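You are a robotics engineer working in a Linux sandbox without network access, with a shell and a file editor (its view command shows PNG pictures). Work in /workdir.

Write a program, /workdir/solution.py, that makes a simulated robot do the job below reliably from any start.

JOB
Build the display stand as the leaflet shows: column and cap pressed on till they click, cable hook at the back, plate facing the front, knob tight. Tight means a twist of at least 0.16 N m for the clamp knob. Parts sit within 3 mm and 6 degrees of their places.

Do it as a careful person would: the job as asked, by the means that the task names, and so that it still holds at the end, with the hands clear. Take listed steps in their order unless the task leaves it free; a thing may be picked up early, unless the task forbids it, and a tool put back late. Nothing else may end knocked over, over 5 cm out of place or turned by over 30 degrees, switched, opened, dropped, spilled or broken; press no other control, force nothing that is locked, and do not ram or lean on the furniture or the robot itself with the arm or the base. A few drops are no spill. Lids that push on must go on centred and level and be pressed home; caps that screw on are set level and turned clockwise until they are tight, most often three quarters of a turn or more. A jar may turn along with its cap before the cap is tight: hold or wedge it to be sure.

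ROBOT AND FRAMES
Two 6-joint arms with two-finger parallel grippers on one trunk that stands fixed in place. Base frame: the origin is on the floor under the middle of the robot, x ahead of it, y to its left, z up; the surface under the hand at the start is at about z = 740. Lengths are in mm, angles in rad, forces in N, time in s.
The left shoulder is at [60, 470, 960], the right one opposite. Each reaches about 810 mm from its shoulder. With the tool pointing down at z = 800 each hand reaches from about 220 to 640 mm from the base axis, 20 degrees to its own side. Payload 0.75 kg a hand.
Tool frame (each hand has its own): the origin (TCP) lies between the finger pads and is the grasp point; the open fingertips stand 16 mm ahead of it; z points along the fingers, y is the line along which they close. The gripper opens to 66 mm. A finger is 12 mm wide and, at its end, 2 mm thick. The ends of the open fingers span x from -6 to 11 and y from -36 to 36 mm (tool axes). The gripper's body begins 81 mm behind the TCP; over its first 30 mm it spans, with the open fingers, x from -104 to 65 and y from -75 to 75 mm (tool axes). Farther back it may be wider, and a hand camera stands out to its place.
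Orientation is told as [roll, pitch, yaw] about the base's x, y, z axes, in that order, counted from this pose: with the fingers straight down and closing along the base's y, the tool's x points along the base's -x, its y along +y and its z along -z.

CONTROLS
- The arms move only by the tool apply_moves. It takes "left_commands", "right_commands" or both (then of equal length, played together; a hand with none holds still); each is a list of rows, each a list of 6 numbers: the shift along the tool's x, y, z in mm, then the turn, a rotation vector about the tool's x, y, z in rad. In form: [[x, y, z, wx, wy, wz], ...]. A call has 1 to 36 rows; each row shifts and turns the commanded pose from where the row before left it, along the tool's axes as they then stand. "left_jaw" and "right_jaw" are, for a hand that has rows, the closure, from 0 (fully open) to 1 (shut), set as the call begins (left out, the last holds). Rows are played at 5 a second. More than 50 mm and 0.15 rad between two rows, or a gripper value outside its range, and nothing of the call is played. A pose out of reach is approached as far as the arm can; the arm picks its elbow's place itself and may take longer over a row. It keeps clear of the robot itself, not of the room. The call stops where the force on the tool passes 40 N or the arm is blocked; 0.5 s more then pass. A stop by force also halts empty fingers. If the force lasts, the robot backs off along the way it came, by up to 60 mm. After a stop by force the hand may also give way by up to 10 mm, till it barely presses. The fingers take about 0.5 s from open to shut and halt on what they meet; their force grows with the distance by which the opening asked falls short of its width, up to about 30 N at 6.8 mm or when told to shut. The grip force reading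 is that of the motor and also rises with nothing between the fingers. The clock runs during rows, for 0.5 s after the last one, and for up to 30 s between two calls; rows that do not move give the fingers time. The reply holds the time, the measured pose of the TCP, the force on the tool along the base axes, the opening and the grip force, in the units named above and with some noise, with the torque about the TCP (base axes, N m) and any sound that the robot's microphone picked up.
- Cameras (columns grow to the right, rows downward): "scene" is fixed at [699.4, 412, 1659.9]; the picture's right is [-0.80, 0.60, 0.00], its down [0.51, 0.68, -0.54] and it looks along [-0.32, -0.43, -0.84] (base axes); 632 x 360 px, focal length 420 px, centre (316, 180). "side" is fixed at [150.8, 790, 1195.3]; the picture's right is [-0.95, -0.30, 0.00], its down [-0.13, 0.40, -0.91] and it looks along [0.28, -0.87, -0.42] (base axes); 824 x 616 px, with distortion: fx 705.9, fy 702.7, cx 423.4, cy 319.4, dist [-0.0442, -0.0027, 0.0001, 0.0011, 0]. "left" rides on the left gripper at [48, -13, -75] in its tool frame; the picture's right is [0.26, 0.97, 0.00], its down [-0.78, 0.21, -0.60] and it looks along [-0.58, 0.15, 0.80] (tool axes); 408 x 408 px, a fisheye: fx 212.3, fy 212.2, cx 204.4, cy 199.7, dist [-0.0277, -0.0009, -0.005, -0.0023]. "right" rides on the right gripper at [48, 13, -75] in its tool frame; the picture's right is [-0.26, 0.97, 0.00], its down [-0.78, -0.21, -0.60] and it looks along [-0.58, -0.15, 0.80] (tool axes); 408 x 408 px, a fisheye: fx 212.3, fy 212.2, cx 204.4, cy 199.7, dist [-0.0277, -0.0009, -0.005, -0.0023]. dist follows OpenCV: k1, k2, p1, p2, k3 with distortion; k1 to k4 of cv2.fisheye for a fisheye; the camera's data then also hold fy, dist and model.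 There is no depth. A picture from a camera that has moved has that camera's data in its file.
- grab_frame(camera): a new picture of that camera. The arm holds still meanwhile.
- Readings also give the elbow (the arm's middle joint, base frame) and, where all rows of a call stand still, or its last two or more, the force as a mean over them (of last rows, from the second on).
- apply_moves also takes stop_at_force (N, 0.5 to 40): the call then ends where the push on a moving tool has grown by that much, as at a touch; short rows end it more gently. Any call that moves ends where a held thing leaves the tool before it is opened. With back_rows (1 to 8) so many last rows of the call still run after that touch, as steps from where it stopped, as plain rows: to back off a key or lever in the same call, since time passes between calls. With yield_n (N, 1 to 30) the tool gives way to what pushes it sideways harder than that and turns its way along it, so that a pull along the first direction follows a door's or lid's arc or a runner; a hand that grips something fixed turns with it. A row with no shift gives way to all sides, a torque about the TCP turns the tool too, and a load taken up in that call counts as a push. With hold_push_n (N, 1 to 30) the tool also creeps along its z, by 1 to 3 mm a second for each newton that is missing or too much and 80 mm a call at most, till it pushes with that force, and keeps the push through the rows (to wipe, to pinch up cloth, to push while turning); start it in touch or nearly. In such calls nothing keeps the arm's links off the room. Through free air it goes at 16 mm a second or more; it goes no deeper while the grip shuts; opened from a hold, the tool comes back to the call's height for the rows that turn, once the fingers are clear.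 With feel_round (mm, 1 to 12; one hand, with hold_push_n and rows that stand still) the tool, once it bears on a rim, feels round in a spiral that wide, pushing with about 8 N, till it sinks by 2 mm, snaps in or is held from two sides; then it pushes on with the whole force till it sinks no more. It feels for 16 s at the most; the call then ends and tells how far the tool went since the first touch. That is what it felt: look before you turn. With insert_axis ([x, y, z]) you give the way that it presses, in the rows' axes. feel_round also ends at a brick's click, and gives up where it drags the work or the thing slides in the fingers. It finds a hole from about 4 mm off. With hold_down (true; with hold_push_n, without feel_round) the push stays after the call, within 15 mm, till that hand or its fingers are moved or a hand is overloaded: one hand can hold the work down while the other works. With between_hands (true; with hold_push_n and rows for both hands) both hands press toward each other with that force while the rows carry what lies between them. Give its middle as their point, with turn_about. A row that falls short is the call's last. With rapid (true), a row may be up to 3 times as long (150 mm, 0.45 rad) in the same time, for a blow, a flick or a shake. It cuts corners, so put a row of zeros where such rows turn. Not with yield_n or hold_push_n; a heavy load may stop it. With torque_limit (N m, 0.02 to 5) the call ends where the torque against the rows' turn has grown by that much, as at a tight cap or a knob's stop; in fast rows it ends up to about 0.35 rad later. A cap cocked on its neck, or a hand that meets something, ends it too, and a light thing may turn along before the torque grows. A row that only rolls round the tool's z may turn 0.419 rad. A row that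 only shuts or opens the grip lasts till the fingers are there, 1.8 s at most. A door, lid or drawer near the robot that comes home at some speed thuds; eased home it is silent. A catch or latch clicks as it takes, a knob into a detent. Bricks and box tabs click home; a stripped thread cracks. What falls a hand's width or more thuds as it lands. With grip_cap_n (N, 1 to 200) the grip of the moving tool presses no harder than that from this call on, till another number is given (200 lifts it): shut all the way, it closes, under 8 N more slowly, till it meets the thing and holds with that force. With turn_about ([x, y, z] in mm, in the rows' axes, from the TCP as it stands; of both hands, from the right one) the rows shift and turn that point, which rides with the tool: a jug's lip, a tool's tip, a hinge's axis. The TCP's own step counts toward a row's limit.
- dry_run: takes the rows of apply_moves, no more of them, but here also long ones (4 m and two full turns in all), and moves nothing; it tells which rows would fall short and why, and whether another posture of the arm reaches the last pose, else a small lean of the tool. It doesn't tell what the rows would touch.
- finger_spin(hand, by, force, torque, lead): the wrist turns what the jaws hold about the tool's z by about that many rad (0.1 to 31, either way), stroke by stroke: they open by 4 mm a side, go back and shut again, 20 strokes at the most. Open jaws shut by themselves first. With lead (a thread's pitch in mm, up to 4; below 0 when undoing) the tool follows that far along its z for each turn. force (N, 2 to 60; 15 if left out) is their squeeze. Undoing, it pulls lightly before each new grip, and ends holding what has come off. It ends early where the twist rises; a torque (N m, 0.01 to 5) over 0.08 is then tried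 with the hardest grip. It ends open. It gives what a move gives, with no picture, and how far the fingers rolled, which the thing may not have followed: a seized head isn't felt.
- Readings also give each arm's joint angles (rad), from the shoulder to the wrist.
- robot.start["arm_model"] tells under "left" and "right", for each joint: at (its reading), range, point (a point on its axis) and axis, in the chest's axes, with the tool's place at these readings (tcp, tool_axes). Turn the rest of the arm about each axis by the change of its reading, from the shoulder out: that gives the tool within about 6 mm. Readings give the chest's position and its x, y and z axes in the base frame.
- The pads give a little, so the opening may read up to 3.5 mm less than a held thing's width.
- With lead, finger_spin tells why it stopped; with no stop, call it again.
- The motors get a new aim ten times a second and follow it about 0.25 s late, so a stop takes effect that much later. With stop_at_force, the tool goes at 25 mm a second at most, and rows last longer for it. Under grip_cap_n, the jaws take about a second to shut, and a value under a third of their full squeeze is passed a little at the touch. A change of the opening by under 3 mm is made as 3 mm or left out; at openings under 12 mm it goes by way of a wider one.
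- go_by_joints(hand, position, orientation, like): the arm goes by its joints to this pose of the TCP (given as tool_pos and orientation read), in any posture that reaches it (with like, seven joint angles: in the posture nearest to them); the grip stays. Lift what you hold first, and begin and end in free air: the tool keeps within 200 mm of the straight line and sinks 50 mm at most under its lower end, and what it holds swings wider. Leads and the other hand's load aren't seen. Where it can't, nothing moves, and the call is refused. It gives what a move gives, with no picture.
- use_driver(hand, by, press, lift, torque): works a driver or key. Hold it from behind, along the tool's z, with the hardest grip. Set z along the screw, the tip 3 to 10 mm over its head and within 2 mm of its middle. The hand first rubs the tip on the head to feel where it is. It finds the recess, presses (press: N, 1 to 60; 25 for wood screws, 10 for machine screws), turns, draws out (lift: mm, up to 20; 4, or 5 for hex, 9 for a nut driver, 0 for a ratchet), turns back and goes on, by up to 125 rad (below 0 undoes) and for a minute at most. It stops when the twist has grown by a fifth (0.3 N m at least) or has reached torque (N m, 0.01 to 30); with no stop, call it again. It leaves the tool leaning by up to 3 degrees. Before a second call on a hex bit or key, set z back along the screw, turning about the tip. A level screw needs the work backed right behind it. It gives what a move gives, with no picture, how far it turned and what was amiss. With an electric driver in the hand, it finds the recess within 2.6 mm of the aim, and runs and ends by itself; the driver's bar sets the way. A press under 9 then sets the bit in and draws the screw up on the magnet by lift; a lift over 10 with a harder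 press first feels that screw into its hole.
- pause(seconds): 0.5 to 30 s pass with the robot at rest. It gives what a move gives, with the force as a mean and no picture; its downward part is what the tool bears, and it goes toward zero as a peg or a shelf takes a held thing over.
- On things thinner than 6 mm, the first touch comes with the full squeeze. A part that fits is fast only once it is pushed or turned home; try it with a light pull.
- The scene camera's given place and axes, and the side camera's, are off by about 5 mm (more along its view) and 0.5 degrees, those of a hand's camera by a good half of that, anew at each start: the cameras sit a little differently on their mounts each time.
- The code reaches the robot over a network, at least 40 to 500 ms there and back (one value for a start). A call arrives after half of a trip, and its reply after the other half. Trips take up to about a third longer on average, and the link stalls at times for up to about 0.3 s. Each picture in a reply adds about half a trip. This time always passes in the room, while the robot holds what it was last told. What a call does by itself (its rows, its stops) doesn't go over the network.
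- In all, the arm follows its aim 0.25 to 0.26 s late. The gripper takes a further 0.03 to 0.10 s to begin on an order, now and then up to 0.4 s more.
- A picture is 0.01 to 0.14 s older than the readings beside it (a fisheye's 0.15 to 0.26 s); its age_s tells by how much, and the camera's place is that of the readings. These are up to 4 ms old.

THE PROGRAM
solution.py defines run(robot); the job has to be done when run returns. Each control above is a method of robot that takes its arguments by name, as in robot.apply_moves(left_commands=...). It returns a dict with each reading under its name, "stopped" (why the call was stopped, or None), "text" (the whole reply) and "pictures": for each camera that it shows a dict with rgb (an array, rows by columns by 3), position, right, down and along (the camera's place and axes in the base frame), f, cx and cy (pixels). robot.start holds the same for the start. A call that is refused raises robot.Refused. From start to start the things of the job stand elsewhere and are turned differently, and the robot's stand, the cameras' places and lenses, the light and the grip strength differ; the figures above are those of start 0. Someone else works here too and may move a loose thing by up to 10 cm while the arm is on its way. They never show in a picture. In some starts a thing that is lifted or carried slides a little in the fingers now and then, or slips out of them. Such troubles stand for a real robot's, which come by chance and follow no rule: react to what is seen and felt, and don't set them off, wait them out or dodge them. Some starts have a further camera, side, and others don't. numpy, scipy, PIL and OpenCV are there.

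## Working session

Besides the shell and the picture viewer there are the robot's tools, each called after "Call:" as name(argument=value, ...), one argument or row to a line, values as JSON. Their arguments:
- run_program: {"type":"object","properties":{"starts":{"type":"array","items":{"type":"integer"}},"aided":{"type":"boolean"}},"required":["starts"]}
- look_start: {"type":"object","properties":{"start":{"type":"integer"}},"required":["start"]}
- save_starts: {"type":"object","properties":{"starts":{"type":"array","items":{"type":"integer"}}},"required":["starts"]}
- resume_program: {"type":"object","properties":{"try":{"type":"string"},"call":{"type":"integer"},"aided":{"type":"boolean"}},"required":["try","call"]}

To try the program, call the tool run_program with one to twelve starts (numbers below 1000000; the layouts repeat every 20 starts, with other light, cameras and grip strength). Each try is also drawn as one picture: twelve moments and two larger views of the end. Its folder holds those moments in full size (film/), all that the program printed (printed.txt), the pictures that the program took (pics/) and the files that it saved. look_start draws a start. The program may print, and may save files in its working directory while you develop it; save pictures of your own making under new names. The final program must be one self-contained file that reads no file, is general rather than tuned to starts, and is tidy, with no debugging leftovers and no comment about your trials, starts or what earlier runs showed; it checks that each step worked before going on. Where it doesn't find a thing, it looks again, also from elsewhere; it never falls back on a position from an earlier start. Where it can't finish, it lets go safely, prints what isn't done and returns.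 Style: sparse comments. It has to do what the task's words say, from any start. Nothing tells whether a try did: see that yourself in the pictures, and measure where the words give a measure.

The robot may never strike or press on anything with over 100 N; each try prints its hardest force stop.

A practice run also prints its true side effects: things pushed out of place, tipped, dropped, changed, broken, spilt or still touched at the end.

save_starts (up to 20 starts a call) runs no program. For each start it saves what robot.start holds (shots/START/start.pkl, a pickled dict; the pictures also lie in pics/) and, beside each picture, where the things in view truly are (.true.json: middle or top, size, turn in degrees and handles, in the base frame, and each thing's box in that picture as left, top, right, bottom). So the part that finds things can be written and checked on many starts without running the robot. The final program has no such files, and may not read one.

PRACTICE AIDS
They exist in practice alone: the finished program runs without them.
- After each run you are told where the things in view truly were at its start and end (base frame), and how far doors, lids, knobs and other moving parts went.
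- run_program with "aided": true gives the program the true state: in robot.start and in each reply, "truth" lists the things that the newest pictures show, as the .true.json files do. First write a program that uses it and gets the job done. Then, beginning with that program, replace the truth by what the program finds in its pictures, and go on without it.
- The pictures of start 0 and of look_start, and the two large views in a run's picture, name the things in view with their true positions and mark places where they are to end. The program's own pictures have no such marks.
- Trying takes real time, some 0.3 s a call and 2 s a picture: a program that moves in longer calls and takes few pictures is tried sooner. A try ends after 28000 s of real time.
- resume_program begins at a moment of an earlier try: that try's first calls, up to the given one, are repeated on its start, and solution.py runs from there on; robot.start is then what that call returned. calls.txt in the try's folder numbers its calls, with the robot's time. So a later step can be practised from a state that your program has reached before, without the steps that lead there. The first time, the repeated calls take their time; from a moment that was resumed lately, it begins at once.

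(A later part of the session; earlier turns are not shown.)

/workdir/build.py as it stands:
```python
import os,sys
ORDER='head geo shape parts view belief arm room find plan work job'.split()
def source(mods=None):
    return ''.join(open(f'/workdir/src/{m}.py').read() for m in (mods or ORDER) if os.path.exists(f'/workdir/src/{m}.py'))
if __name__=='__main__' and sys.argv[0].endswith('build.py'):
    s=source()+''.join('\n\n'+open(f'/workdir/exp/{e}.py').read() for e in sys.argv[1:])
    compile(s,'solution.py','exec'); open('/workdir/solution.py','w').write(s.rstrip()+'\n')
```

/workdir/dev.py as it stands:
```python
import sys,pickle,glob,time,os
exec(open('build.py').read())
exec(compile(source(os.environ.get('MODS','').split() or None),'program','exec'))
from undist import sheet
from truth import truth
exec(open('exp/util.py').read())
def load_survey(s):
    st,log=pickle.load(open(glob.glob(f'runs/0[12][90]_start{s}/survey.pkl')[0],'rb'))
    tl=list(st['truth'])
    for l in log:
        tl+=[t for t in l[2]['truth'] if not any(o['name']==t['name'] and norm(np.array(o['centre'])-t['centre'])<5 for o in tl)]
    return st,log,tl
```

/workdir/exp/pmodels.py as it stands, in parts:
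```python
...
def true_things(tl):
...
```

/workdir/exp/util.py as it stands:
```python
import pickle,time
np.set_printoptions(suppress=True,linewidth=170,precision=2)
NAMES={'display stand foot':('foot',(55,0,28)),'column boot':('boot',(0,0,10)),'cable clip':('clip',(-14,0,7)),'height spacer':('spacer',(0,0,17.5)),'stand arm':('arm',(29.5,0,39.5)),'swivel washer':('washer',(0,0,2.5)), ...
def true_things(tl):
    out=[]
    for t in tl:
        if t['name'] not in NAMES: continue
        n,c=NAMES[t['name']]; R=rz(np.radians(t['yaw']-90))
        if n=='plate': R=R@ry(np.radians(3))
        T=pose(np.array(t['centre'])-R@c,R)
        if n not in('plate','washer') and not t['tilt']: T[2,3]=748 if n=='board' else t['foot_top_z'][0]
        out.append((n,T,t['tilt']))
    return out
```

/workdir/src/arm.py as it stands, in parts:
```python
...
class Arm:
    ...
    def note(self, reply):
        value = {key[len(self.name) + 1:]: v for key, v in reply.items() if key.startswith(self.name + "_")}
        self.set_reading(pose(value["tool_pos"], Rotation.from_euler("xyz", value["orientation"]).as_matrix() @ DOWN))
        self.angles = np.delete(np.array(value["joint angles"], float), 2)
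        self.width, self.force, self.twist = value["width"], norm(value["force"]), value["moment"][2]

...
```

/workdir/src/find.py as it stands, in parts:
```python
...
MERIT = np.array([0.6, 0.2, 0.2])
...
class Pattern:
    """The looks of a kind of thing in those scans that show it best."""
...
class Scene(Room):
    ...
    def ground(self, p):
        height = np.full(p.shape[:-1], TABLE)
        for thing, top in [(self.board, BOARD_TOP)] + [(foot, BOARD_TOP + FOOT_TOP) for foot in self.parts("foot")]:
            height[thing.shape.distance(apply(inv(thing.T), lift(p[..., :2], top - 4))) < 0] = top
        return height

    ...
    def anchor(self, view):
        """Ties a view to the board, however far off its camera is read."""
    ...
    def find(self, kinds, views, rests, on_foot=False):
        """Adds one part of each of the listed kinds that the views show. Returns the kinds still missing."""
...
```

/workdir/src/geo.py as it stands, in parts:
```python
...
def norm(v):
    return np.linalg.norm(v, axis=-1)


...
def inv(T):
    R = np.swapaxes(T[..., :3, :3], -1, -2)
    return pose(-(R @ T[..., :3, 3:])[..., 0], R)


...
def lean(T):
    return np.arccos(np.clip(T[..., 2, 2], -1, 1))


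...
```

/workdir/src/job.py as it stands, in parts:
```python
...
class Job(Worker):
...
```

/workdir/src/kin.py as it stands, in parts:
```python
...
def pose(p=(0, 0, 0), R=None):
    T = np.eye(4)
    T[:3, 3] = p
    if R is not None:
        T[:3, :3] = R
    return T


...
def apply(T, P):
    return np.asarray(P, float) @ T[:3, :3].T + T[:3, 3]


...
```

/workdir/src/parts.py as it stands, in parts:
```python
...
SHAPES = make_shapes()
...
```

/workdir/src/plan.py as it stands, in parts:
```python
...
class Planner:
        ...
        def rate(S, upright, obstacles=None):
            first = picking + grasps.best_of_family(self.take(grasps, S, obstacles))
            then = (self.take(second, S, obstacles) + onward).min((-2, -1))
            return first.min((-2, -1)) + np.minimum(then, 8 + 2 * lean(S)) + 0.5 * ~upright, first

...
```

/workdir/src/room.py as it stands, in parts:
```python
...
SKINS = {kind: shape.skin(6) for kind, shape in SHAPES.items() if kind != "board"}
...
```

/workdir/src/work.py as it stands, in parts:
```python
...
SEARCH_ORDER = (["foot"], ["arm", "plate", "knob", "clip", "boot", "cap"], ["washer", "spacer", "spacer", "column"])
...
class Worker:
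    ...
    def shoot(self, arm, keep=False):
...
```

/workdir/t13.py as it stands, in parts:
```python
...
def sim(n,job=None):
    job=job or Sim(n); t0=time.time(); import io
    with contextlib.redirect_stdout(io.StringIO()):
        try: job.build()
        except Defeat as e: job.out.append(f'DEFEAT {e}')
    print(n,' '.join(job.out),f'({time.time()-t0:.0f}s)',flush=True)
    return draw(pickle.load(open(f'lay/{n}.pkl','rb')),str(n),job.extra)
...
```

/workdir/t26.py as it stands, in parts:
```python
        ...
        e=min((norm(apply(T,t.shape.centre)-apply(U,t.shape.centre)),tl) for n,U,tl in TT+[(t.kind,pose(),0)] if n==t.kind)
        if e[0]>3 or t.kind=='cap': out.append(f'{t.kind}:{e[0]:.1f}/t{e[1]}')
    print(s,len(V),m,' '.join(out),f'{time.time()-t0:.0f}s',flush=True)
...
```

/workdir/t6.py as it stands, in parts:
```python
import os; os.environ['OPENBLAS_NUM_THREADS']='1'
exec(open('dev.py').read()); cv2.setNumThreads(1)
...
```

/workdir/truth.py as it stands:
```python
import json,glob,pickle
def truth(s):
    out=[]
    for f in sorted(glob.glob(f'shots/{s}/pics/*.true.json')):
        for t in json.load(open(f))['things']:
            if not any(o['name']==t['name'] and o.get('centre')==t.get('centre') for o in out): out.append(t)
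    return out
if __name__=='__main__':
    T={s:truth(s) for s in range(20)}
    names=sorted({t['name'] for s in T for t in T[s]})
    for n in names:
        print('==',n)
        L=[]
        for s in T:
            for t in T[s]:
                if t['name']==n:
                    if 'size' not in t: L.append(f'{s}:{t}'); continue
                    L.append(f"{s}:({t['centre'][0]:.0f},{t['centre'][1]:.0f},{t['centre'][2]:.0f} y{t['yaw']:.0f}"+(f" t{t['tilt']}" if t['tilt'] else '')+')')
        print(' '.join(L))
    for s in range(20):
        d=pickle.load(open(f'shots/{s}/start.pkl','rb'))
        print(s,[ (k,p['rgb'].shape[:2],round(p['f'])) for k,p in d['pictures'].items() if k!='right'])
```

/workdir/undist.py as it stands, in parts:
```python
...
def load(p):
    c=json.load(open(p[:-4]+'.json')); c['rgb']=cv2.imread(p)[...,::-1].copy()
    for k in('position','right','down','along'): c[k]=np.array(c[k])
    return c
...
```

```bash
cd /workdir; cat > t50.py <<'EOF'
import os; os.environ['OPENBLAS_NUM_THREADS']='1'
exec(open('dev.py').read()); cv2.setNumThreads(1)
def survey(s):
    f=glob.glob(f'runs/*_start{s}/survey2.pkl')
    if f:
        st,log=pickle.load(open(f[0],'rb')); tl=list(st['truth']); order=range(len(log))
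        for l in log: tl+=[t for t in l[2]['truth'] if not any(o['name']==t['name'] and norm(np.array(o['centre'])-t['centre'])<5 for o in tl)]
    else: st,log,tl=load_survey(s); order=(3,2,4,5,6,0,8,7,9,10,11,1)
    class Rb: start=st; Refused=KeyError
    job=Job(Rb); A={a.name:a for a in job.arms}; V=[]
    for i in order:
        h,m,g=log[i]
        for a in A.values(): a.note(m)
        Rb.grab_frame=lambda camera:dict(g,text='')
        if job.scene.anchor(job.shoot(A[h],bool(V))): V.append(job.views[-1])
    return job,V,true_things(tl)
def err(sc,TT,kind,T):
    B=[U for n,U,t in TT if n=='board'][0]; T=B@inv(sc.board.T)@T; c=SHAPES[kind].centre
    return min((norm(apply(T,c)-apply(U,c)),tl) for n,U,tl in TT+[(kind,pose(),0)] if n==kind)
def clearance(sc,t):
    p=apply(t.T,SKINS[t.kind]); others=[x for x in sc.things if x is not t]; keep=sc.things; sc.things=others
    c=(p[:,2]-sc.ground(p)).min(); sc.things=keep; return c
if __name__=='__main__':
  VERB=os.environ.get('V')
  for s in map(int,sys.argv[1:]):
    t0=time.time(); job,V,TT=survey(s); sc=job.scene
    if VERB:
        add0=sc.add
        def add(kind,T,views):
            t,share=add0(kind,T,views); m=Pattern(SC[0],kind,T).rate(T[None])[0]
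            print(f'   add {kind} err {err(sc,TT,kind,t.T)[0]:.1f} rate {m} merit {m@MERIT:.2f} share {share:.2f} clear {clearance(sc,t):.1f} lean {np.degrees(lean(t.T)):.0f}'); return t,share
        sc.add=add; pol=sc.polish; SC=[None]
        def polish(scans,kind,T,share,rounds):
            SC[0]=scans; r=pol(scans,kind,T,share,rounds)
            if VERB=='2' and (share==0.4 or share==0.6 and kind=='boot'): print(f'      cand {kind} {share} err {err(sc,TT,kind,r[0])[0]:.1f} merit {r[1]:.2f} {r[0][:3,3]}')
            return r
        sc.polish=polish
    m=[sc.find(k,V,usual_rests) for k in SEARCH_ORDER]; out=[]
    for t in sc.things[1:]:
        e=err(sc,TT,t.kind,t.T)
        if e[0]>3: out.append(f'{t.kind}:{e[0]:.1f}/t{e[1]}')
    print(s,len(V),m,' '.join(out),f'{time.time()-t0:.0f}s',flush=True)
EOF
(V=2 python3 t50.py 79 > o1.txt 2>&1 &  V=2 python3 t50.py 99 > o2.txt 2>&1; wait); cat o1.txt o2.txt
```

```text
      cand foot 0.4 err 4.1 merit 0.78 [ 590.63 -102.03  744.29]
      cand foot 0.4 err 4.5 merit 0.51 [519.53 -47.61 745.36]
   add foot err 0.3 rate [0.71 0.78 0.93] merit 0.77 share 0.85 clear -1.0 lean 0
      cand arm 0.4 err 2.3 merit 0.74 [ 431.76 -353.81  745.87]
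      cand arm 0.4 err 40.8 merit 0.48 [ 432.63 -354.27  746.37]
      cand plate 0.4 err 1.7 merit 0.62 [ 627.45 -290.94  785.81]
      cand plate 0.4 err 58.1 merit 0.49 [ 534.63 -293.97  777.89]
      cand knob 0.4 err 1.1 merit 0.80 [ 554.22 -388.21  747.28]
      cand knob 0.4 err 440.2 merit 0.56 [494.68  48.24 741.08]
      cand clip 0.4 err 2.6 merit 0.75 [528.09  42.61 745.97]
      cand clip 0.4 err 19.0 merit 0.63 [527.94  42.59 746.9 ]
      cand boot 0.6 err 217.7 merit 0.35 [429.48  60.53 744.4 ]
      cand boot 0.6 err 213.0 merit 0.37 [434.84  59.5  747.94]
      cand boot 0.6 err 257.4 merit 0.57 [544.95 288.06 741.87]
      cand boot 0.6 err 458.2 merit 0.53 [ 434.72 -353.81  750.78]
      cand boot 0.6 err 289.3 merit 0.48 [399.6  201.03 750.61]
      cand boot 0.6 err 218.2 merit 0.24 [429.29  66.21 748.71]
      cand boot 0.4 err 256.0 merit 0.61 [542.05 284.48 747.9 ]
      cand boot 0.4 err 459.3 merit 0.61 [ 431.19 -352.4   757.72]
      cand cap 0.4 err 1.6 merit 0.84 [428.78  62.72 746.44]
      cand cap 0.4 err 147.5 merit 0.63 [402.46 210.31 756.6 ]
   add cap err 1.2 rate [0.83 0.77 0.98] merit 0.85 share 0.72 clear -0.9 lean 1
   add knob err 1.4 rate [0.77 0.72 0.99] merit 0.81 share 0.75 clear -1.2 lean 1
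   add clip err 1.6 rate [0.71 0.63 0.98] merit 0.75 share 0.70 clear -1.7 lean 1
   add arm err 0.6 rate [0.71 0.87 0.73] merit 0.74 share 0.79 clear -0.2 lean 1
   add plate err 1.9 rate [0.59 0.38 0.96] merit 0.62 share 0.71 clear 2.0 lean 3
   add boot err 255.6 rate [0.64 0.21 0.92] merit 0.61 share 0.53 clear 5.3 lean 9
      cand washer 0.4 err 4.6 merit 0.64 [ 635.57 -387.28  751.99]
      cand washer 0.4 err 780.5 merit 0.47 [639.85 395.55 751.02]
      cand spacer 0.4 err 3.3 merit 0.72 [397.65 203.11 744.98]
      cand spacer 0.4 err 256.8 merit 0.74 [649.7   51.93 737.79]
      cand spacer 0.4 err 257.9 merit 0.71 [649.26  50.05 738.04]
      cand column 0.4 err 1.8 merit 0.71 [623.4  170.55 748.23]
      cand column 0.4 err 397.9 merit 0.42 [ 364.87 -216.89  754.58]
   add spacer err 256.6 rate [0.63 0.92 0.91] merit 0.74 share 0.53 clear -14.1 lean 4
   add spacer err 1.4 rate [0.65 0.88 0.78] merit 0.72 share 0.73 clear -0.5 lean 0
   add column err 1.5 rate [0.62 0.85 0.82] merit 0.70 share 0.75 clear 0.1 lean 0
   add washer err 3.2 rate [0.54 0.67 0.9 ] merit 0.64 share 0.54 clear 5.1 lean 1
79 12 [[], [], []] boot:255.6/t0 spacer:256.6/t0 washer:3.2/t0 16s
      cand foot 0.4 err 3.9 merit 0.75 [ 591.28 -104.02  744.2 ]
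      cand foot 0.4 err 3.7 merit 0.49 [ 522.82 -161.58  746.1 ]
   add foot err 0.9 rate [0.69 0.77 0.93] merit 0.75 share 0.80 clear -1.4 lean 0
      cand arm 0.4 err 2.0 merit 0.73 [ 432.58 -355.46  746.39]
      cand arm 0.4 err 41.0 merit 0.48 [ 432.69 -355.18  746.69]
      cand plate 0.4 err 2.1 merit 0.61 [ 628.59 -293.08  785.69]
      cand plate 0.4 err 58.1 merit 0.49 [ 535.36 -295.75  778.2 ]
      cand knob 0.4 err 1.6 merit 0.78 [ 554.04 -390.86  747.05]
      cand knob 0.4 err 440.7 merit 0.53 [496.5   46.78 740.63]
      cand clip 0.4 err 2.3 merit 0.71 [529.2   41.13 746.26]
      cand clip 0.4 err 19.0 merit 0.61 [529.15  40.93 746.79]
      cand boot 0.6 err 215.9 merit 0.35 [432.34  61.31 745.54]
      cand boot 0.6 err 213.0 merit 0.36 [436.15  57.91 747.94]
      cand boot 0.6 err 462.0 merit 0.52 [ 431.31 -357.6   751.67]
      cand boot 0.6 err 258.3 merit 0.53 [548.04 287.61 741.21]
      cand boot 0.6 err 1.5 merit 0.74 [646.57  50.51 748.38]
      cand boot 0.6 err 291.7 merit 0.47 [401.09 204.86 746.72]
      cand boot 0.4 err 2.3 merit 0.79 [649.4   49.54 746.23]
      cand boot 0.4 err 257.0 merit 0.56 [546.03 284.85 743.84]
      cand cap 0.4 err 2.0 merit 0.82 [431.86  61.55 746.41]
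      cand cap 0.4 err 352.2 merit 0.53 [ 432.33 -290.78  746.66]
   add cap err 1.4 rate [0.8  0.73 0.97] merit 0.82 share 0.66 clear -0.4 lean 1
   add boot err 2.0 rate [0.79 0.64 0.94] merit 0.79 share 0.57 clear -2.3 lean 1
   add knob err 1.4 rate [0.74 0.72 0.99] merit 0.78 share 0.73 clear -1.2 lean 3
   add arm err 0.7 rate [0.7  0.86 0.71] merit 0.73 share 0.73 clear -0.4 lean 1
   add clip err 2.0 rate [0.67 0.53 0.98] merit 0.70 share 0.59 clear -2.6 lean 2
   add plate err 1.9 rate [0.58 0.35 0.96] merit 0.61 share 0.66 clear 2.0 lean 3
      cand washer 0.4 err 6.9 merit 0.61 [ 637.19 -389.9   750.07]
      cand washer 0.4 err 780.0 merit 0.49 [642.26 393.03 750.53]
      cand spacer 0.4 err 2.4 merit 0.75 [541.72 284.74 738.16]
      cand spacer 0.4 err 4.2 merit 0.67 [403.3  202.9  744.69]
      cand spacer 0.4 err 140.0 merit 0.47 [627.94 167.95 751.76]
      cand column 0.4 err 2.0 merit 0.65 [625.3  168.85 748.85]
      cand column 0.4 err 374.0 merit 0.40 [ 365.01 -184.66  752.16]
   add spacer err 1.9 rate [0.65 0.89 0.92] merit 0.75 share 0.66 clear -1.5 lean 1
   add spacer err 1.9 rate [0.58 0.88 0.75] merit 0.67 share 0.64 clear -1.5 lean 1
   add column err 1.6 rate [0.54 0.84 0.77] merit 0.65 share 0.68 clear 0.0 lean 0
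   add washer err 5.0 rate [0.5  0.65 0.9 ] merit 0.61 share 0.48 clear 2.9 lean 4
99 11 [[], [], []] washer:9.0/t0 16s
```

```bash
cd /workdir; cat src/plan.py
```

```text
# Choosing grasps and places

APPROACH, LIFT, HOVER = 60.0, 45.0, 15.0
STAGING = 1.5
SLACK = 12.0
# The plate creeps along as the knob is turned, so it starts this far the other way
PLATE_LEAD = 0.17
# How far a part tips forward on its post
SAG = {"arm": 0.025, "plate": 0.04}
RINGS = {"boot": 19.8, "clip": 14.0, "spacer": 35.0, "arm": 34.2}

# Where the pads go: point, width there, number of directions, extra cost
HOLDS = {
    "foot": [((0, 0, 32), 29, 4, 0)],
    "column": [((0, 0, z), 36, 4, cost) for z, cost in ((172, 0), (145, 0.1), (118, 0.1), (95, 0.3), (45, 0.8))],
    "boot": [((0, 0, 11), 53, 4, 0)],
    "clip": [((0, 0, 9.5), 47, 2, 0)],
    "spacer": [((0, 0, 21), 45, 4, 0)],
    "arm": [((38, 0, 20), 26, 2, 0), ((0, 0, 20), 49, 2, 0.2)],
    "washer": [((0, 0, z), 26, 12, cost) for z, cost in ((1.5, 0), (3, 0.35), (7.5, 0.9))],
    "plate": [((0, 0, 17), 26, 2, 0), ((-4, 0, 20), 26, 2, 0.3), ((25, 0, 17), 14, 2, 1.0)],
    "cap": [((0, 0, 12), 37, 4, 0), ((0, 0, 9), 37, 4, 0.3)],
    "knob": [((0, 0, 12), 31.5, 12, 0)],
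}


class OutOfReach(Trouble):
    """No grasp was found."""


def turns_of(kind):
    return pose(R=rz(np.arange(TURNS[kind]) * 2 * np.pi / TURNS[kind]))


def tilt(tools):
    return np.pi - lean(tools)


class Grasps:
    """Tool poses in a part's frame. Those of one family differ only by a turn that leaves the part the same."""

    def __init__(self, kind, tool, width, cost, family, least):
        self.kind, self.tool, self.least = kind, np.array(tool), least
        self.width, self.cost = np.broadcast_to(width, len(tool)), np.broadcast_to(cost, len(tool))
        self.family = np.unique(family, axis=0, return_inverse=True)[1].ravel()

    def best_of_family(self, cost):
        least = [cost[..., self.family == f].min(-1) for f in range(self.family.max() + 1)]
        return np.stack(least, -1)[..., self.family]

    def gaps(self, tools, obstacles, chosen):
        """The open hand's distance from obstacles, for a row of poses for each of the chosen grasps."""
        gap = np.zeros(tools.shape[:2])
        for width in np.unique(self.width[chosen]):
            k = chosen & (self.width == width)
            gap[k] = empty_hand(width + SLACK).gap(tools[k].reshape(-1, 4, 4), obstacles, 8).reshape(k.sum(), -1)
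        return gap


@functools.cache
def all_grasps(kind):
    rows = []
    for index, (point, width, count, cost) in enumerate(HOLDS[kind]):
        for angle, k in itertools.product(np.radians(np.arange(-180, 180, 7.5)), range(count)):
            tool = aim(point, 2 * np.pi * k / count, angle) @ pose(-PAD * [kind != "knob", 1, 1])
            rows.append((tool, width, cost + 0.3 * (angle < -0.01), (index, angle, k * (TURNS[kind] == 1))))
    grasps = Grasps(kind, *zip(*rows), 0.8)
    way_in = backed(grasps.tool[:, None], np.array([0, 15, 30, 45]))
    fits = grasps.gaps(way_in, [(SHAPES[kind], pose())], np.ones(len(rows), bool)).min(1) > 1
    return Grasps(kind, *zip(*itertools.compress(rows, fits)), 0.8)


def present_grasp(arm):
    kind = arm.held.kind
    return Grasps(kind, turns_of(kind) @ inv(arm.held.T), round(arm.width + 1.5), 0.0, [0] * TURNS[kind], -1.5)


class Step:
    """The place of one part: on a post of its base, whose tip it meets at the height entry over its seat."""

    def __init__(self, kind, base, seat, tip, fall, before):
        self.kind, self.base, self.entry, self.fall = kind, base, tip - seat[2], fall
        self.seat = pose(seat, rz(PLATE_LEAD * (kind == "plate")))
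        self.rest = self.seat @ pose(R=ry(SAG.get(kind, 0.0)))
        self.on_foot = next((s.on_foot for s in before if s.kind == base), pose()) @ self.seat
        self.stand = [(SHAPES["foot"], pose()), (FLOOR, pose(-BOARD_TOP * UP))]
        self.stand += [(SHAPES[s.kind], s.on_foot) for s in before]
        self.part, self.fast, self.maybe_on = None, False, False
        self.regrasps = self.searches = self.pushes = 0

    def detour(self):
        """The cost of putting the part down to take it anew."""
        return STAGING * (1 + self.regrasps)

    @functools.lru_cache(40)
    def fit(self, grasps):
        """For each grasp: how ill it suits this step, and how low over the seat the hand can bring the part."""
        heights = np.linspace(self.entry + HOVER, 0, int(self.entry / 6) + 4)
        tools = raised(self.on_foot @ grasps.tool[:, None], heights)
        angle = tilt(grasps.tool)
        steepest = {"knob": 0.1, "column": 2.0}.get(self.kind, 1.2)
        free = grasps.gaps(tools, self.stand, angle < steepest) > grasps.least + 2
        reached = np.cumprod(free, 1).sum(1)
        low = heights[np.maximum(reached - 1, 0)]
        cost = 0.008 * np.clip(low - 50, 0, None) + 3 * (low > 88) + 3 * np.clip(angle - 1, 0, None)
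        return np.where((low <= self.fall) & (angle < steepest), cost, np.inf), low


# The leaflet: part, base, seat on the base, height of the post's tip, and how far the part may be let slide
LEAFLET = (("column", "foot", (0, 0, FOOT_TOP), STUB_TOP, 0),
           ("boot", "column", (0, 0, 0), COLUMN_LENGTH, 165),
           ("clip", "column", (0, 0, 19.8), COLUMN_LENGTH, 145),
           ("spacer", "column", (0, 0, 33.8), COLUMN_LENGTH, 130),
           ("spacer", "column", (0, 0, 68.8), COLUMN_LENGTH, 95),
           ("arm", "column", (0, 0, 103.8), COLUMN_LENGTH, 40),
           ("washer", "arm", (STUD_X, 0, 34.2), STUD_TOP, 25),
           ("plate", "arm", (STUD_X, 0, 39.2), STUD_TOP, 15),
           ("cap", "column", (0, 0, COLUMN_LENGTH - CAP_PLUG), COLUMN_LENGTH, 0),
           ("knob", "arm", (STUD_X, 0, 65.4), STUD_TOP, 0))


def make_steps():
    steps = []
    for entry in LEAFLET:
        steps.append(Step(*entry, list(steps)))
    return steps


# Drawn by its stub, the foot rolls like a cart whose axle lies this far ahead of the stub.
AXLE = 132.0


def trail(F, directions, lengths, step=10.0):
    """The poses of the foot as its stub is drawn along straight lines."""
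    poses, yaw = [], heading(F)
    for gone in np.arange(step, lengths.max() + 1, step):
        yaw = yaw - (gone <= lengths) * np.sin(directions - yaw) * step / AXLE
        poses.append(pose(F[..., :3, 3] + np.minimum(gone, lengths)[:, None] * rz(directions)[..., 0], rz(yaw)))
    return np.stack(poses, 1)


class Planner:
    """Rates grasps for both arms: costs come in arrays whose last two axes run over the arms and the grasps."""

    def __init__(self, scene, arms):
        self.scene, self.arms = scene, arms
        self.tried = []

    def costs(self, grasps, tools, usable, obstacles=None):
        """The cost of running through a row of tool poses for each grasp: strain, and the risk of touching things."""
        usable = np.broadcast_to(usable, tools.shape[:-3])
        costs = np.full((len(self.arms),) + usable.shape, np.inf)
        for cost, arm in zip(costs, self.arms):
            q = arm.solve(tools[usable], arm.solve(tools[usable][:, :1]))
            jump = np.abs(np.diff(q, axis=1)).max((1, 2), initial=0) > 0.9
            cost[usable] = strain(q, grasps.least < 0).max(1) + 2 * jump + 0.25 * tilt(tools[usable][:, 0]) ** 2
            if obstacles:
                fore = arm.links(q)[0]
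                cost[usable] += np.where(FOREARM_CLOUD.gap(fore[:, -2], obstacles, 8) < 5, np.inf, 0)
        if obstacles:
            gap = grasps.gaps(tools, obstacles, np.isfinite(costs).any(0)).min(1)
            costs += np.where(gap < grasps.least, np.inf, 0.012 * (8 - gap) ** 2)
        return np.moveaxis(costs, 0, -2)

    def take(self, grasps, T, obstacles=None):
        """The cost of picking a part up from the poses T, or of putting it down there."""
        G = T[..., None, :, :] @ grasps.tool
        ways = [backed(G, APPROACH), backed(G, APPROACH / 2), G, raised(G, LIFT)] if obstacles else [G]
        lever = norm((apply(G, PAD) - apply(T, MIDDLES[grasps.kind])[..., None, :])[..., :2])
        steepest = 1.9 if grasps.kind == "column" else 1.1
        extra = grasps.cost + (lever / (40 if grasps.kind == "column" else 80)) ** 2
        return self.costs(grasps, np.stack(ways, -3), tilt(G) < steepest, obstacles) + extra[..., None, :]

    def seat(self, step, grasps, foot, obstacles=None):
        """The cost of bringing a part to its place on the stand."""
        fit, low = step.fit(grasps)
        heights = np.stack([low * 0 + step.entry + HOVER, low, (low + step.entry) / 2], 1)[:, :3 if obstacles else 1]
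        tools = foot[..., None, None, :, :] @ raised(step.on_foot @ grasps.tool[:, None], heights)
        return fit + (5 if step.kind == "knob" else 1.5) * self.costs(grasps, tools, np.isfinite(fit), obstacles)

    def around_stand(self, part):
        foot = self.scene.parts("foot")[0]
        return foot.T, self.scene.obstacles([part] + [t for t in self.scene.things if t.root() is foot])

    def spots(self, kind, obstacles, highest):
        """Poses in which a part could be put down on the board or the foot, clear of other things."""
        scene = self.scene
        points = apply(scene.board.T, lift(list(itertools.product(range(-120, 121, 20), range(-280, 281, 20))), 0))
        points[:, 2] = scene.ground(points)
        ring = points[:, None] + 32 * rz(np.arange(8) * np.pi / 4)[..., 0]
        room = np.min([shape.distance(apply(inv(T), points + 30 * UP)) for shape, T in obstacles], 0)
        points = points[(scene.ground(ring) == points[:, 2:]).all(1) & (room > 29) & (points[:, 2] <= highest)]
        S = []
        for rest in RESTS[kind]:
            yaws = np.arange(0, 2 * np.pi / (TURNS[kind] if abs(rest[2, 2]) > 0.99 else 1) - 0.01, np.pi / 8)
            S.append((pose(points[:, None], rz(yaws)) @ rest).reshape(-1, 4, 4))
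        upright = np.concatenate([np.full(len(s), i == 0) for i, s in enumerate(S)])
        return np.concatenate(S), upright

    def staging(self, step, part, grasps, picking, keep_clear=()):
        """The best spot to put a part down and take it anew: total cost, pose, and the costs of the first grasps."""
        kind, second = step.kind, all_grasps(step.kind)
        obstacles = self.scene.obstacles([part]) + list(keep_clear)
        onward = second.best_of_family(self.seat(step, second, *self.around_stand(part)))
        S, upright = self.spots(kind, obstacles, BOARD_TOP + FOOT_TOP * (not keep_clear))
        cloud = Cloud(SKINS[kind], 0.0)

        def rate(S, upright, obstacles=None):
            first = picking + grasps.best_of_family(self.take(grasps, S, obstacles))
            then = (self.take(second, S, obstacles) + onward).min((-2, -1))
            return first.min((-2, -1)) + np.minimum(then, 8 + 2 * lean(S)) + 0.5 * ~upright, first

        best = np.inf, None, picking + np.inf
        for chosen in (upright, ~upright):
            if best[0] < 8 or not chosen.any():
                break
            pool = np.flatnonzero(chosen)
            pool = self.scene.random.permutation(pool)[:900]
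            pool = pool[cloud.gap(raised(S[pool], 12), obstacles, 12) > 7]
            rough = batched(lambda some: rate(S[some], upright[some])[0], pool)
            for _ in range(25):
                if not len(pool) or rough.min() >= best[0]:
                    break
                k = pool[rough.argmin()]
                points = apply(S[k], SKINS[kind])
                if np.ptp(self.scene.ground(points)) == 0:
                    cost, first = rate(S[k], upright[k], obstacles)
                    best = min(best, (cost, S[k], first), key=lambda b: b[0])
                rough = np.where(pool == k, np.inf, rough + 0.3 * (norm(S[pool, :3, 3] - S[k, :3, 3]) < 30))
        return best

    def best(self, grasps, costs):
        """The cheapest grasp; those like one that has just been tried cost more."""
        repeats = np.zeros(costs.shape)
        for a, tool in self.tried:
            repeats[a] += norm(difference(tool, grasps.tool)[:, 3:]) < 0.3
        a, g = np.unravel_index((costs + 0.4 * repeats ** 2).argmin(), costs.shape)
        if not np.isfinite(costs[a, g]):
            raise OutOfReach(f"neither hand can get at the {grasps.kind}")
        self.tried.append((a, grasps.tool[g]))
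        return self.arms[a], grasps.tool[g], grasps.width[g]

    def choose_pick(self, step, part, keep_clear=()):
        """The arm, the tool's pose in the part's frame and the width for taking a part up."""
        grasps = all_grasps(part.kind)
        picking = self.take(grasps, part.T, self.scene.obstacles([part]))
        total = picking + grasps.best_of_family(self.seat(step, grasps, *self.around_stand(part)))
        if keep_clear or total.min() > picking.min() + step.detour() + 0.5:
            cost, _, first = self.staging(step, part, grasps, picking, keep_clear)
            if keep_clear or cost + step.detour() < total.min():
                total = first
        return self.best(grasps, total)

    def choose_touch(self, part, tools, width):
        """The same for the easiest of some given tool poses."""
        grasps = Grasps(part.kind, tools, width, 0.0, range(len(tools)), 0.5)
        G = part.where() @ grasps.tool
        ways = backed(G[:, None], np.array([APPROACH, APPROACH / 2, 0]))
        return self.best(grasps, self.costs(grasps, ways, tilt(G) < 1.1, self.scene.obstacles([part])))

    def choose_rake(self, part):
        """For a ring that cannot be grasped where it lies: a pose for the fingertips in its bore, and a pull."""
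        scene, grasps, cloud = self.scene, all_grasps(part.kind), Cloud(SKINS[part.kind], 0.0)
        obstacles, best = scene.obstacles([part]), (np.inf, None)
        for way, length in itertools.product(rz(np.arange(16) * np.pi / 8)[..., 0], (35, 60, 90)):
            path = pose(np.outer(np.linspace(0, length, 10), way)) @ part.T
            gap, ground = cloud.gap(raised(path, 10), obstacles, 6), scene.ground(apply(path, SKINS[part.kind]))
            downhill = (np.diff(ground.max(1)) <= 0).all() and np.ptp(ground[-1]) == 0
            if downhill and gap.min() >= gap[0] - 1 and scene.on_table(path[-1, :3, 3]):
                end = raised(path[-1], ground[-1, 0] - part.T[2, 3])
                cost = self.take(grasps, end, obstacles).min() + length / 60
                best = min(best, (cost, length * way), key=lambda b: b[0])
        if best[1] is None:
            raise OutOfReach(f"the {part.kind} cannot be drawn to a better place")
        tools = [aim((RINGS[part.kind] - 8) * UP, yaw, slant) @ pose(-TIP)
                 for yaw in np.arange(24) * np.pi / 12 for slant in np.arange(0, 0.91, 0.075)]
        return *self.choose_touch(part, tools, 0)[:2], best[1]

    def choose_view(self, part, anew=False):
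        """An arm and its joint readings for a clear, slanting view of a part; anew, from elsewhere than now."""
        scene, random, best = self.scene, self.scene.random, (np.inf, None, None)
        spots, obstacles = apply(part.where(), SPOTS[part.kind]), scene.obstacles()
        middle = spots.mean(0)
        for arm in self.arms:
            x, y, _ = middle - shoulder(arm.name)
            G = aim(np.zeros(3), np.arctan2(y, x) + random.uniform(-1.4, 1.4, 150), random.uniform(-0.2, 0.6, 150))
            ray = G[:, :3, :3] @ arm.mount.T[:3, :3] @ unit([0, -0.3, 1])
            eyes = middle - random.uniform(150, 260, (150, 1)) * ray
            G[:, :3, 3] = eyes - G[:, :3, :3] @ arm.mount.T[:3, 3]
            q = arm.solve(G)
            costs = strain(q) + 0.2 * norm((q - arm.q) * [2, 2, 1, 1, 1, 0.5]) + norm(eyes - middle) / 200
            costs += 4 * np.clip(0.6 - norm(ray[:, :2]), 0, None)
            costs += 3 * anew * (norm(eyes - apply(arm.where(), arm.mount.T[:3, 3])) < 110)
            costs[scene.gap(arm, q, empty_hand(OPEN), obstacles) < 25] = np.inf
            for k in np.argsort(costs)[:20]:
                hidden = np.any([t.shape.blocked(apply(inv(t.where()), spots), apply(inv(t.where()), eyes[k]), -1)
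                                 for t in scene.things[1:] if t is not part], 0)
                best = min(best, (costs[k] + 3 * hidden.mean(), arm, q[k]), key=lambda b: b[0])
        if not np.isfinite(best[0]):
            raise Trouble(f"the {part.kind} cannot be looked at")
        return best[1:]

    def choose_seat(self, step, arm):
        """For the part in the hand: the cost, its pose on its base, and how low the hand can bring it."""
        grasps = present_grasp(arm)
        cost = self.seat(step, grasps, *self.around_stand(arm.held))[self.arms.index(arm)]
        k = cost.argmin()
        return cost[k], step.seat @ turns_of(step.kind)[k], step.fit(grasps)[1][k]

    def choose_spot(self, step, arm, keep_clear=()):
        """The cost of putting down the part in the hand, and its pose there."""
        grasps = present_grasp(arm)
        picking = np.array([[0 if a is arm else np.inf] for a in self.arms])
        cost, spot, _ = self.staging(step, arm.held, grasps, picking, keep_clear)
        if spot is None:
            return 15.0, self.choose_any_spot(arm, keep_clear)
        turn = self.take(grasps, spot, self.scene.obstacles())[self.arms.index(arm)].argmin()
        return cost, spot @ turns_of(step.kind)[turn]

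    def choose_any_spot(self, arm, keep_clear):
        """For a part that sits too crooked in the hand to be laid flat: a pose just over a free bit of the board."""
        scene, part, cloud = self.scene, arm.held, hand_cloud(arm.width + SLACK, arm.held)
        x, y, yaw, slant = scene.random.uniform([-100, -260, -np.pi, -0.3], [100, 260, np.pi, 1.0], (600, 4)).T
        G = aim(apply(scene.board.T, lift(np.c_[x, y], 0)), yaw, slant)
        G = raised(G, BOARD_TOP + 2 - batched(lambda some: apply(some, np.vstack(cloud.points))[..., 2].min(1), G))
        fall = apply(G @ part.T, part.shape.points)[..., 2].min(1) - BOARD_TOP
        costs = strain(arm.solve(G)) + strain(arm.solve(raised(G, LIFT))) + fall / 15 + lean(G @ part.T)
        costs[cloud.gap(G, scene.obstacles([scene.board])[1:] + list(keep_clear)) < 20] = np.inf
        return G[costs.argmin()] @ part.T if np.isfinite(costs.min()) else None

    def foot_costs(self, steps, feet):
        """How hard the given steps would be with the foot at each of these poses."""
        total, taken = 0.0, []
        for step in steps:
            grasps = all_grasps(step.kind)
            seating = batched(lambda some: grasps.best_of_family(self.seat(step, grasps, some)), feet)
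            cost = seating.min((1, 2)) + STAGING + 1
            for part in [p for p in self.scene.parts(step.kind) if p.parent is None and p not in taken][:1]:
                taken.append(part)
                picking = self.take(grasps, part.T, self.scene.obstacles(taken))
                if np.isfinite(picking).any():
                    cost = np.minimum(cost, (picking - picking.min() + seating).min((1, 2)))
            total = total + np.minimum(cost, 20)
        return total

    def choose_drag(self, foot, steps):
        """The next pull that brings the foot within easy reach, and the parts in its way; None if it may stay."""
        scene, random = self.scene, self.scene.random
        first = trail(foot.T, random.uniform(-np.pi, np.pi, 2500), 10.0 * random.integers(2, 14, 2500))
        second = trail(first[:, -1], random.uniform(-np.pi, np.pi, 2500), 10.0 * random.integers(-8, 12, 2500).clip(0))
        paths = np.concatenate([np.broadcast_to(foot.T, (2500, 1, 4, 4)), first, second], 1)
        legs = norm(np.diff(paths[..., :3, 3][:, [0, first.shape[1], -1]], axis=1))
        outline = SKINS["foot"][SKINS["foot"][:, 2] < 1]
        outline = lift(outline[ConvexHull(outline[:, :2]).vertices, :2], 10)
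        board = scene.board.shape
        overhang = batched(lambda some: (np.abs(apply(some, outline) - board.centre) - board.half)[..., :2].max((2, 3)),
                           inv(scene.board.T) @ paths)
        stud = norm((apply(paths[:, -1], [STUD_X, 0, 0]) - shoulder("right"))[:, :2])
        chosen = np.flatnonzero((overhang.max(1) < max(45, overhang[0, 0] + 3)) & (stud < 560))
        cost = 0.006 * legs.sum(1) + 0.4 * (legs[:, 1] > 0) + 0.02 * overhang[:, -1].clip(0) + 0.9
        chosen = chosen[np.argsort(cost[chosen])][:400]
        costs = self.foot_costs(steps, np.concatenate([foot.T[None], paths[chosen, -1]]))
        best = costs[0], None
        cloud = Cloud(SKINS["foot"][np.abs(SKINS["foot"][:, 2] - 10) < 4.5], 0.0)
        grasps = all_grasps("foot")
        parts = [t for t in scene.things[1:] if t.root() is not foot]
        for total, k in sorted(zip(costs[1:] + cost[chosen], chosen))[:150]:
            if total >= best[0]:
                break
            gaps = [cloud.gap(paths[k], [o], 10) for o in scene.fixtures + [(t.shape, t.T) for t in parts]]
            hits = [(gap < min(7, gap[0] - 1)).any() for gap in gaps]
            blockers = list(itertools.compress(parts, hits[len(scene.fixtures):]))
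            total += (STAGING + 1) * len(blockers)
            if total < best[0] and not any(hits[:len(scene.fixtures)]):
                path = paths[k, :int(legs[k, 0] / 10 + 1.5)]
                G = path[None, [0, len(path) // 2, -1]] @ grasps.tool[:, None]
                tools = np.concatenate([backed(G[:, :1], APPROACH), G], 1)
                obstacles = scene.obstacles([foot] + blockers)
                pulling = self.costs(grasps, tools, tilt(grasps.tool) < 1.1, obstacles) + grasps.cost
                a, g = np.unravel_index(pulling.argmin(), pulling.shape)
                if total + pulling.min() < best[0]:
                    best = total + pulling.min(), (self.arms[a], grasps.tool[g], path, blockers, paths[k])
        return best[1]
```

```bash
cd /workdir; (V=1 python3 t50.py 94 93 90 87 80 20 21 22 23 24 25 26 27 28 29 > o1.txt 2>&1 &  V=1 python3 t50.py 81 82 83 85 88 30 31 32 33 34 35 36 37 38 39 > o2.txt 2>&1; wait); cat o1.txt o2.txt | grep -v "^   add"; python3 - <<'EOF'
import re,collections
D=collections.defaultdict(list)
for f in('o1.txt','o2.txt'):
    for l in open(f):
        m=re.match(r'   add (\w+) err ([\d.]+) rate \[(.*)\] merit ([\d.]+) share ([\d.]+) clear ([-\d.]+) lean (\d+)',l)
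        if m:
            k,e,r,me,sh,c,le=m.groups(); r=[float(x) for x in r.split()]
            if float(e)>8: print('FALSE',l.strip())
            else: D[k].append((float(me)+float(sh),float(c),r[1]))
for k,v in D.items(): print(k,len(v),'Q',sorted(round(x[0],2) for x in v)[:5],'clear',min(x[1] for x in v),max(x[1] for x in v),'colour',min(x[2] for x in v))
EOF
```

```text
94 12 [[], [], []] column:4.9/t90 washer:4.5/t0 18s
93 12 [[], [], []] spacer:3.0/t15 washer:4.1/t0 21s
90 12 [[], [], []] washer:4.2/t0 22s
87 11 [[], [], []] washer:3.0/t0 22s
80 12 [[], [], []]  26s
20 12 [[], [], []]  24s
21 12 [[], [], []] washer:3.4/t0 20s
22 12 [[], [], []]  17s
23 12 [[], [], []]  17s
24 12 [[], [], []]  18s
25 12 [[], [], []] washer:3.9/t0 17s
26 12 [[], [], []]  18s
27 11 [[], [], []] washer:3.5/t0 26s
28 12 [[], [], []]  26s
29 11 [[], [], []]  28s
81 12 [[], [], []]  18s
82 12 [[], [], []]  22s
83 12 [[], [], []]  22s
85 12 [[], [], []]  24s
88 12 [[], [], []] clip:3.6/t0 24s
30 12 [[], [], []]  25s
31 12 [[], [], []]  20s
32 12 [[], [], []] spacer:4.6/t12 18s
33 12 [[], [], []] spacer:3.1/t15 washer:4.8/t0 18s
34 12 [[], [], []]  15s
35 12 [[], [], []]  17s
36 12 [[], [], []]  19s
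37 12 [[], [], []]  28s
38 12 [[], [], []]  30s
39 11 [[], [], []] washer:3.3/t0 29s
foot 30 Q [1.52, 1.52, 1.53, 1.54, 1.54] clear -2.4 -0.1 colour 0.68
cap 30 Q [1.38, 1.41, 1.42, 1.43, 1.43] clear -2.2 -0.0 colour 0.69
boot 30 Q [1.07, 1.17, 1.23, 1.28, 1.29] clear -2.4 -0.3 colour 0.63
knob 30 Q [1.44, 1.44, 1.45, 1.45, 1.45] clear -2.7 -0.6 colour 0.61
clip 30 Q [1.11, 1.16, 1.22, 1.27, 1.28] clear -5.2 -0.1 colour 0.45
arm 30 Q [1.18, 1.27, 1.3, 1.33, 1.34] clear -1.4 0.1 colour 0.63
plate 30 Q [1.24, 1.24, 1.26, 1.27, 1.29] clear -0.1 3.1 colour 0.32
spacer 60 Q [1.12, 1.2, 1.22, 1.23, 1.25] clear -4.8 0.4 colour 0.74
column 30 Q [1.05, 1.05, 1.09, 1.09, 1.12] clear -4.1 1.4 colour 0.65
washer 30 Q [1.02, 1.07, 1.08, 1.08, 1.1] clear 2.2 6.9 colour 0.5
```

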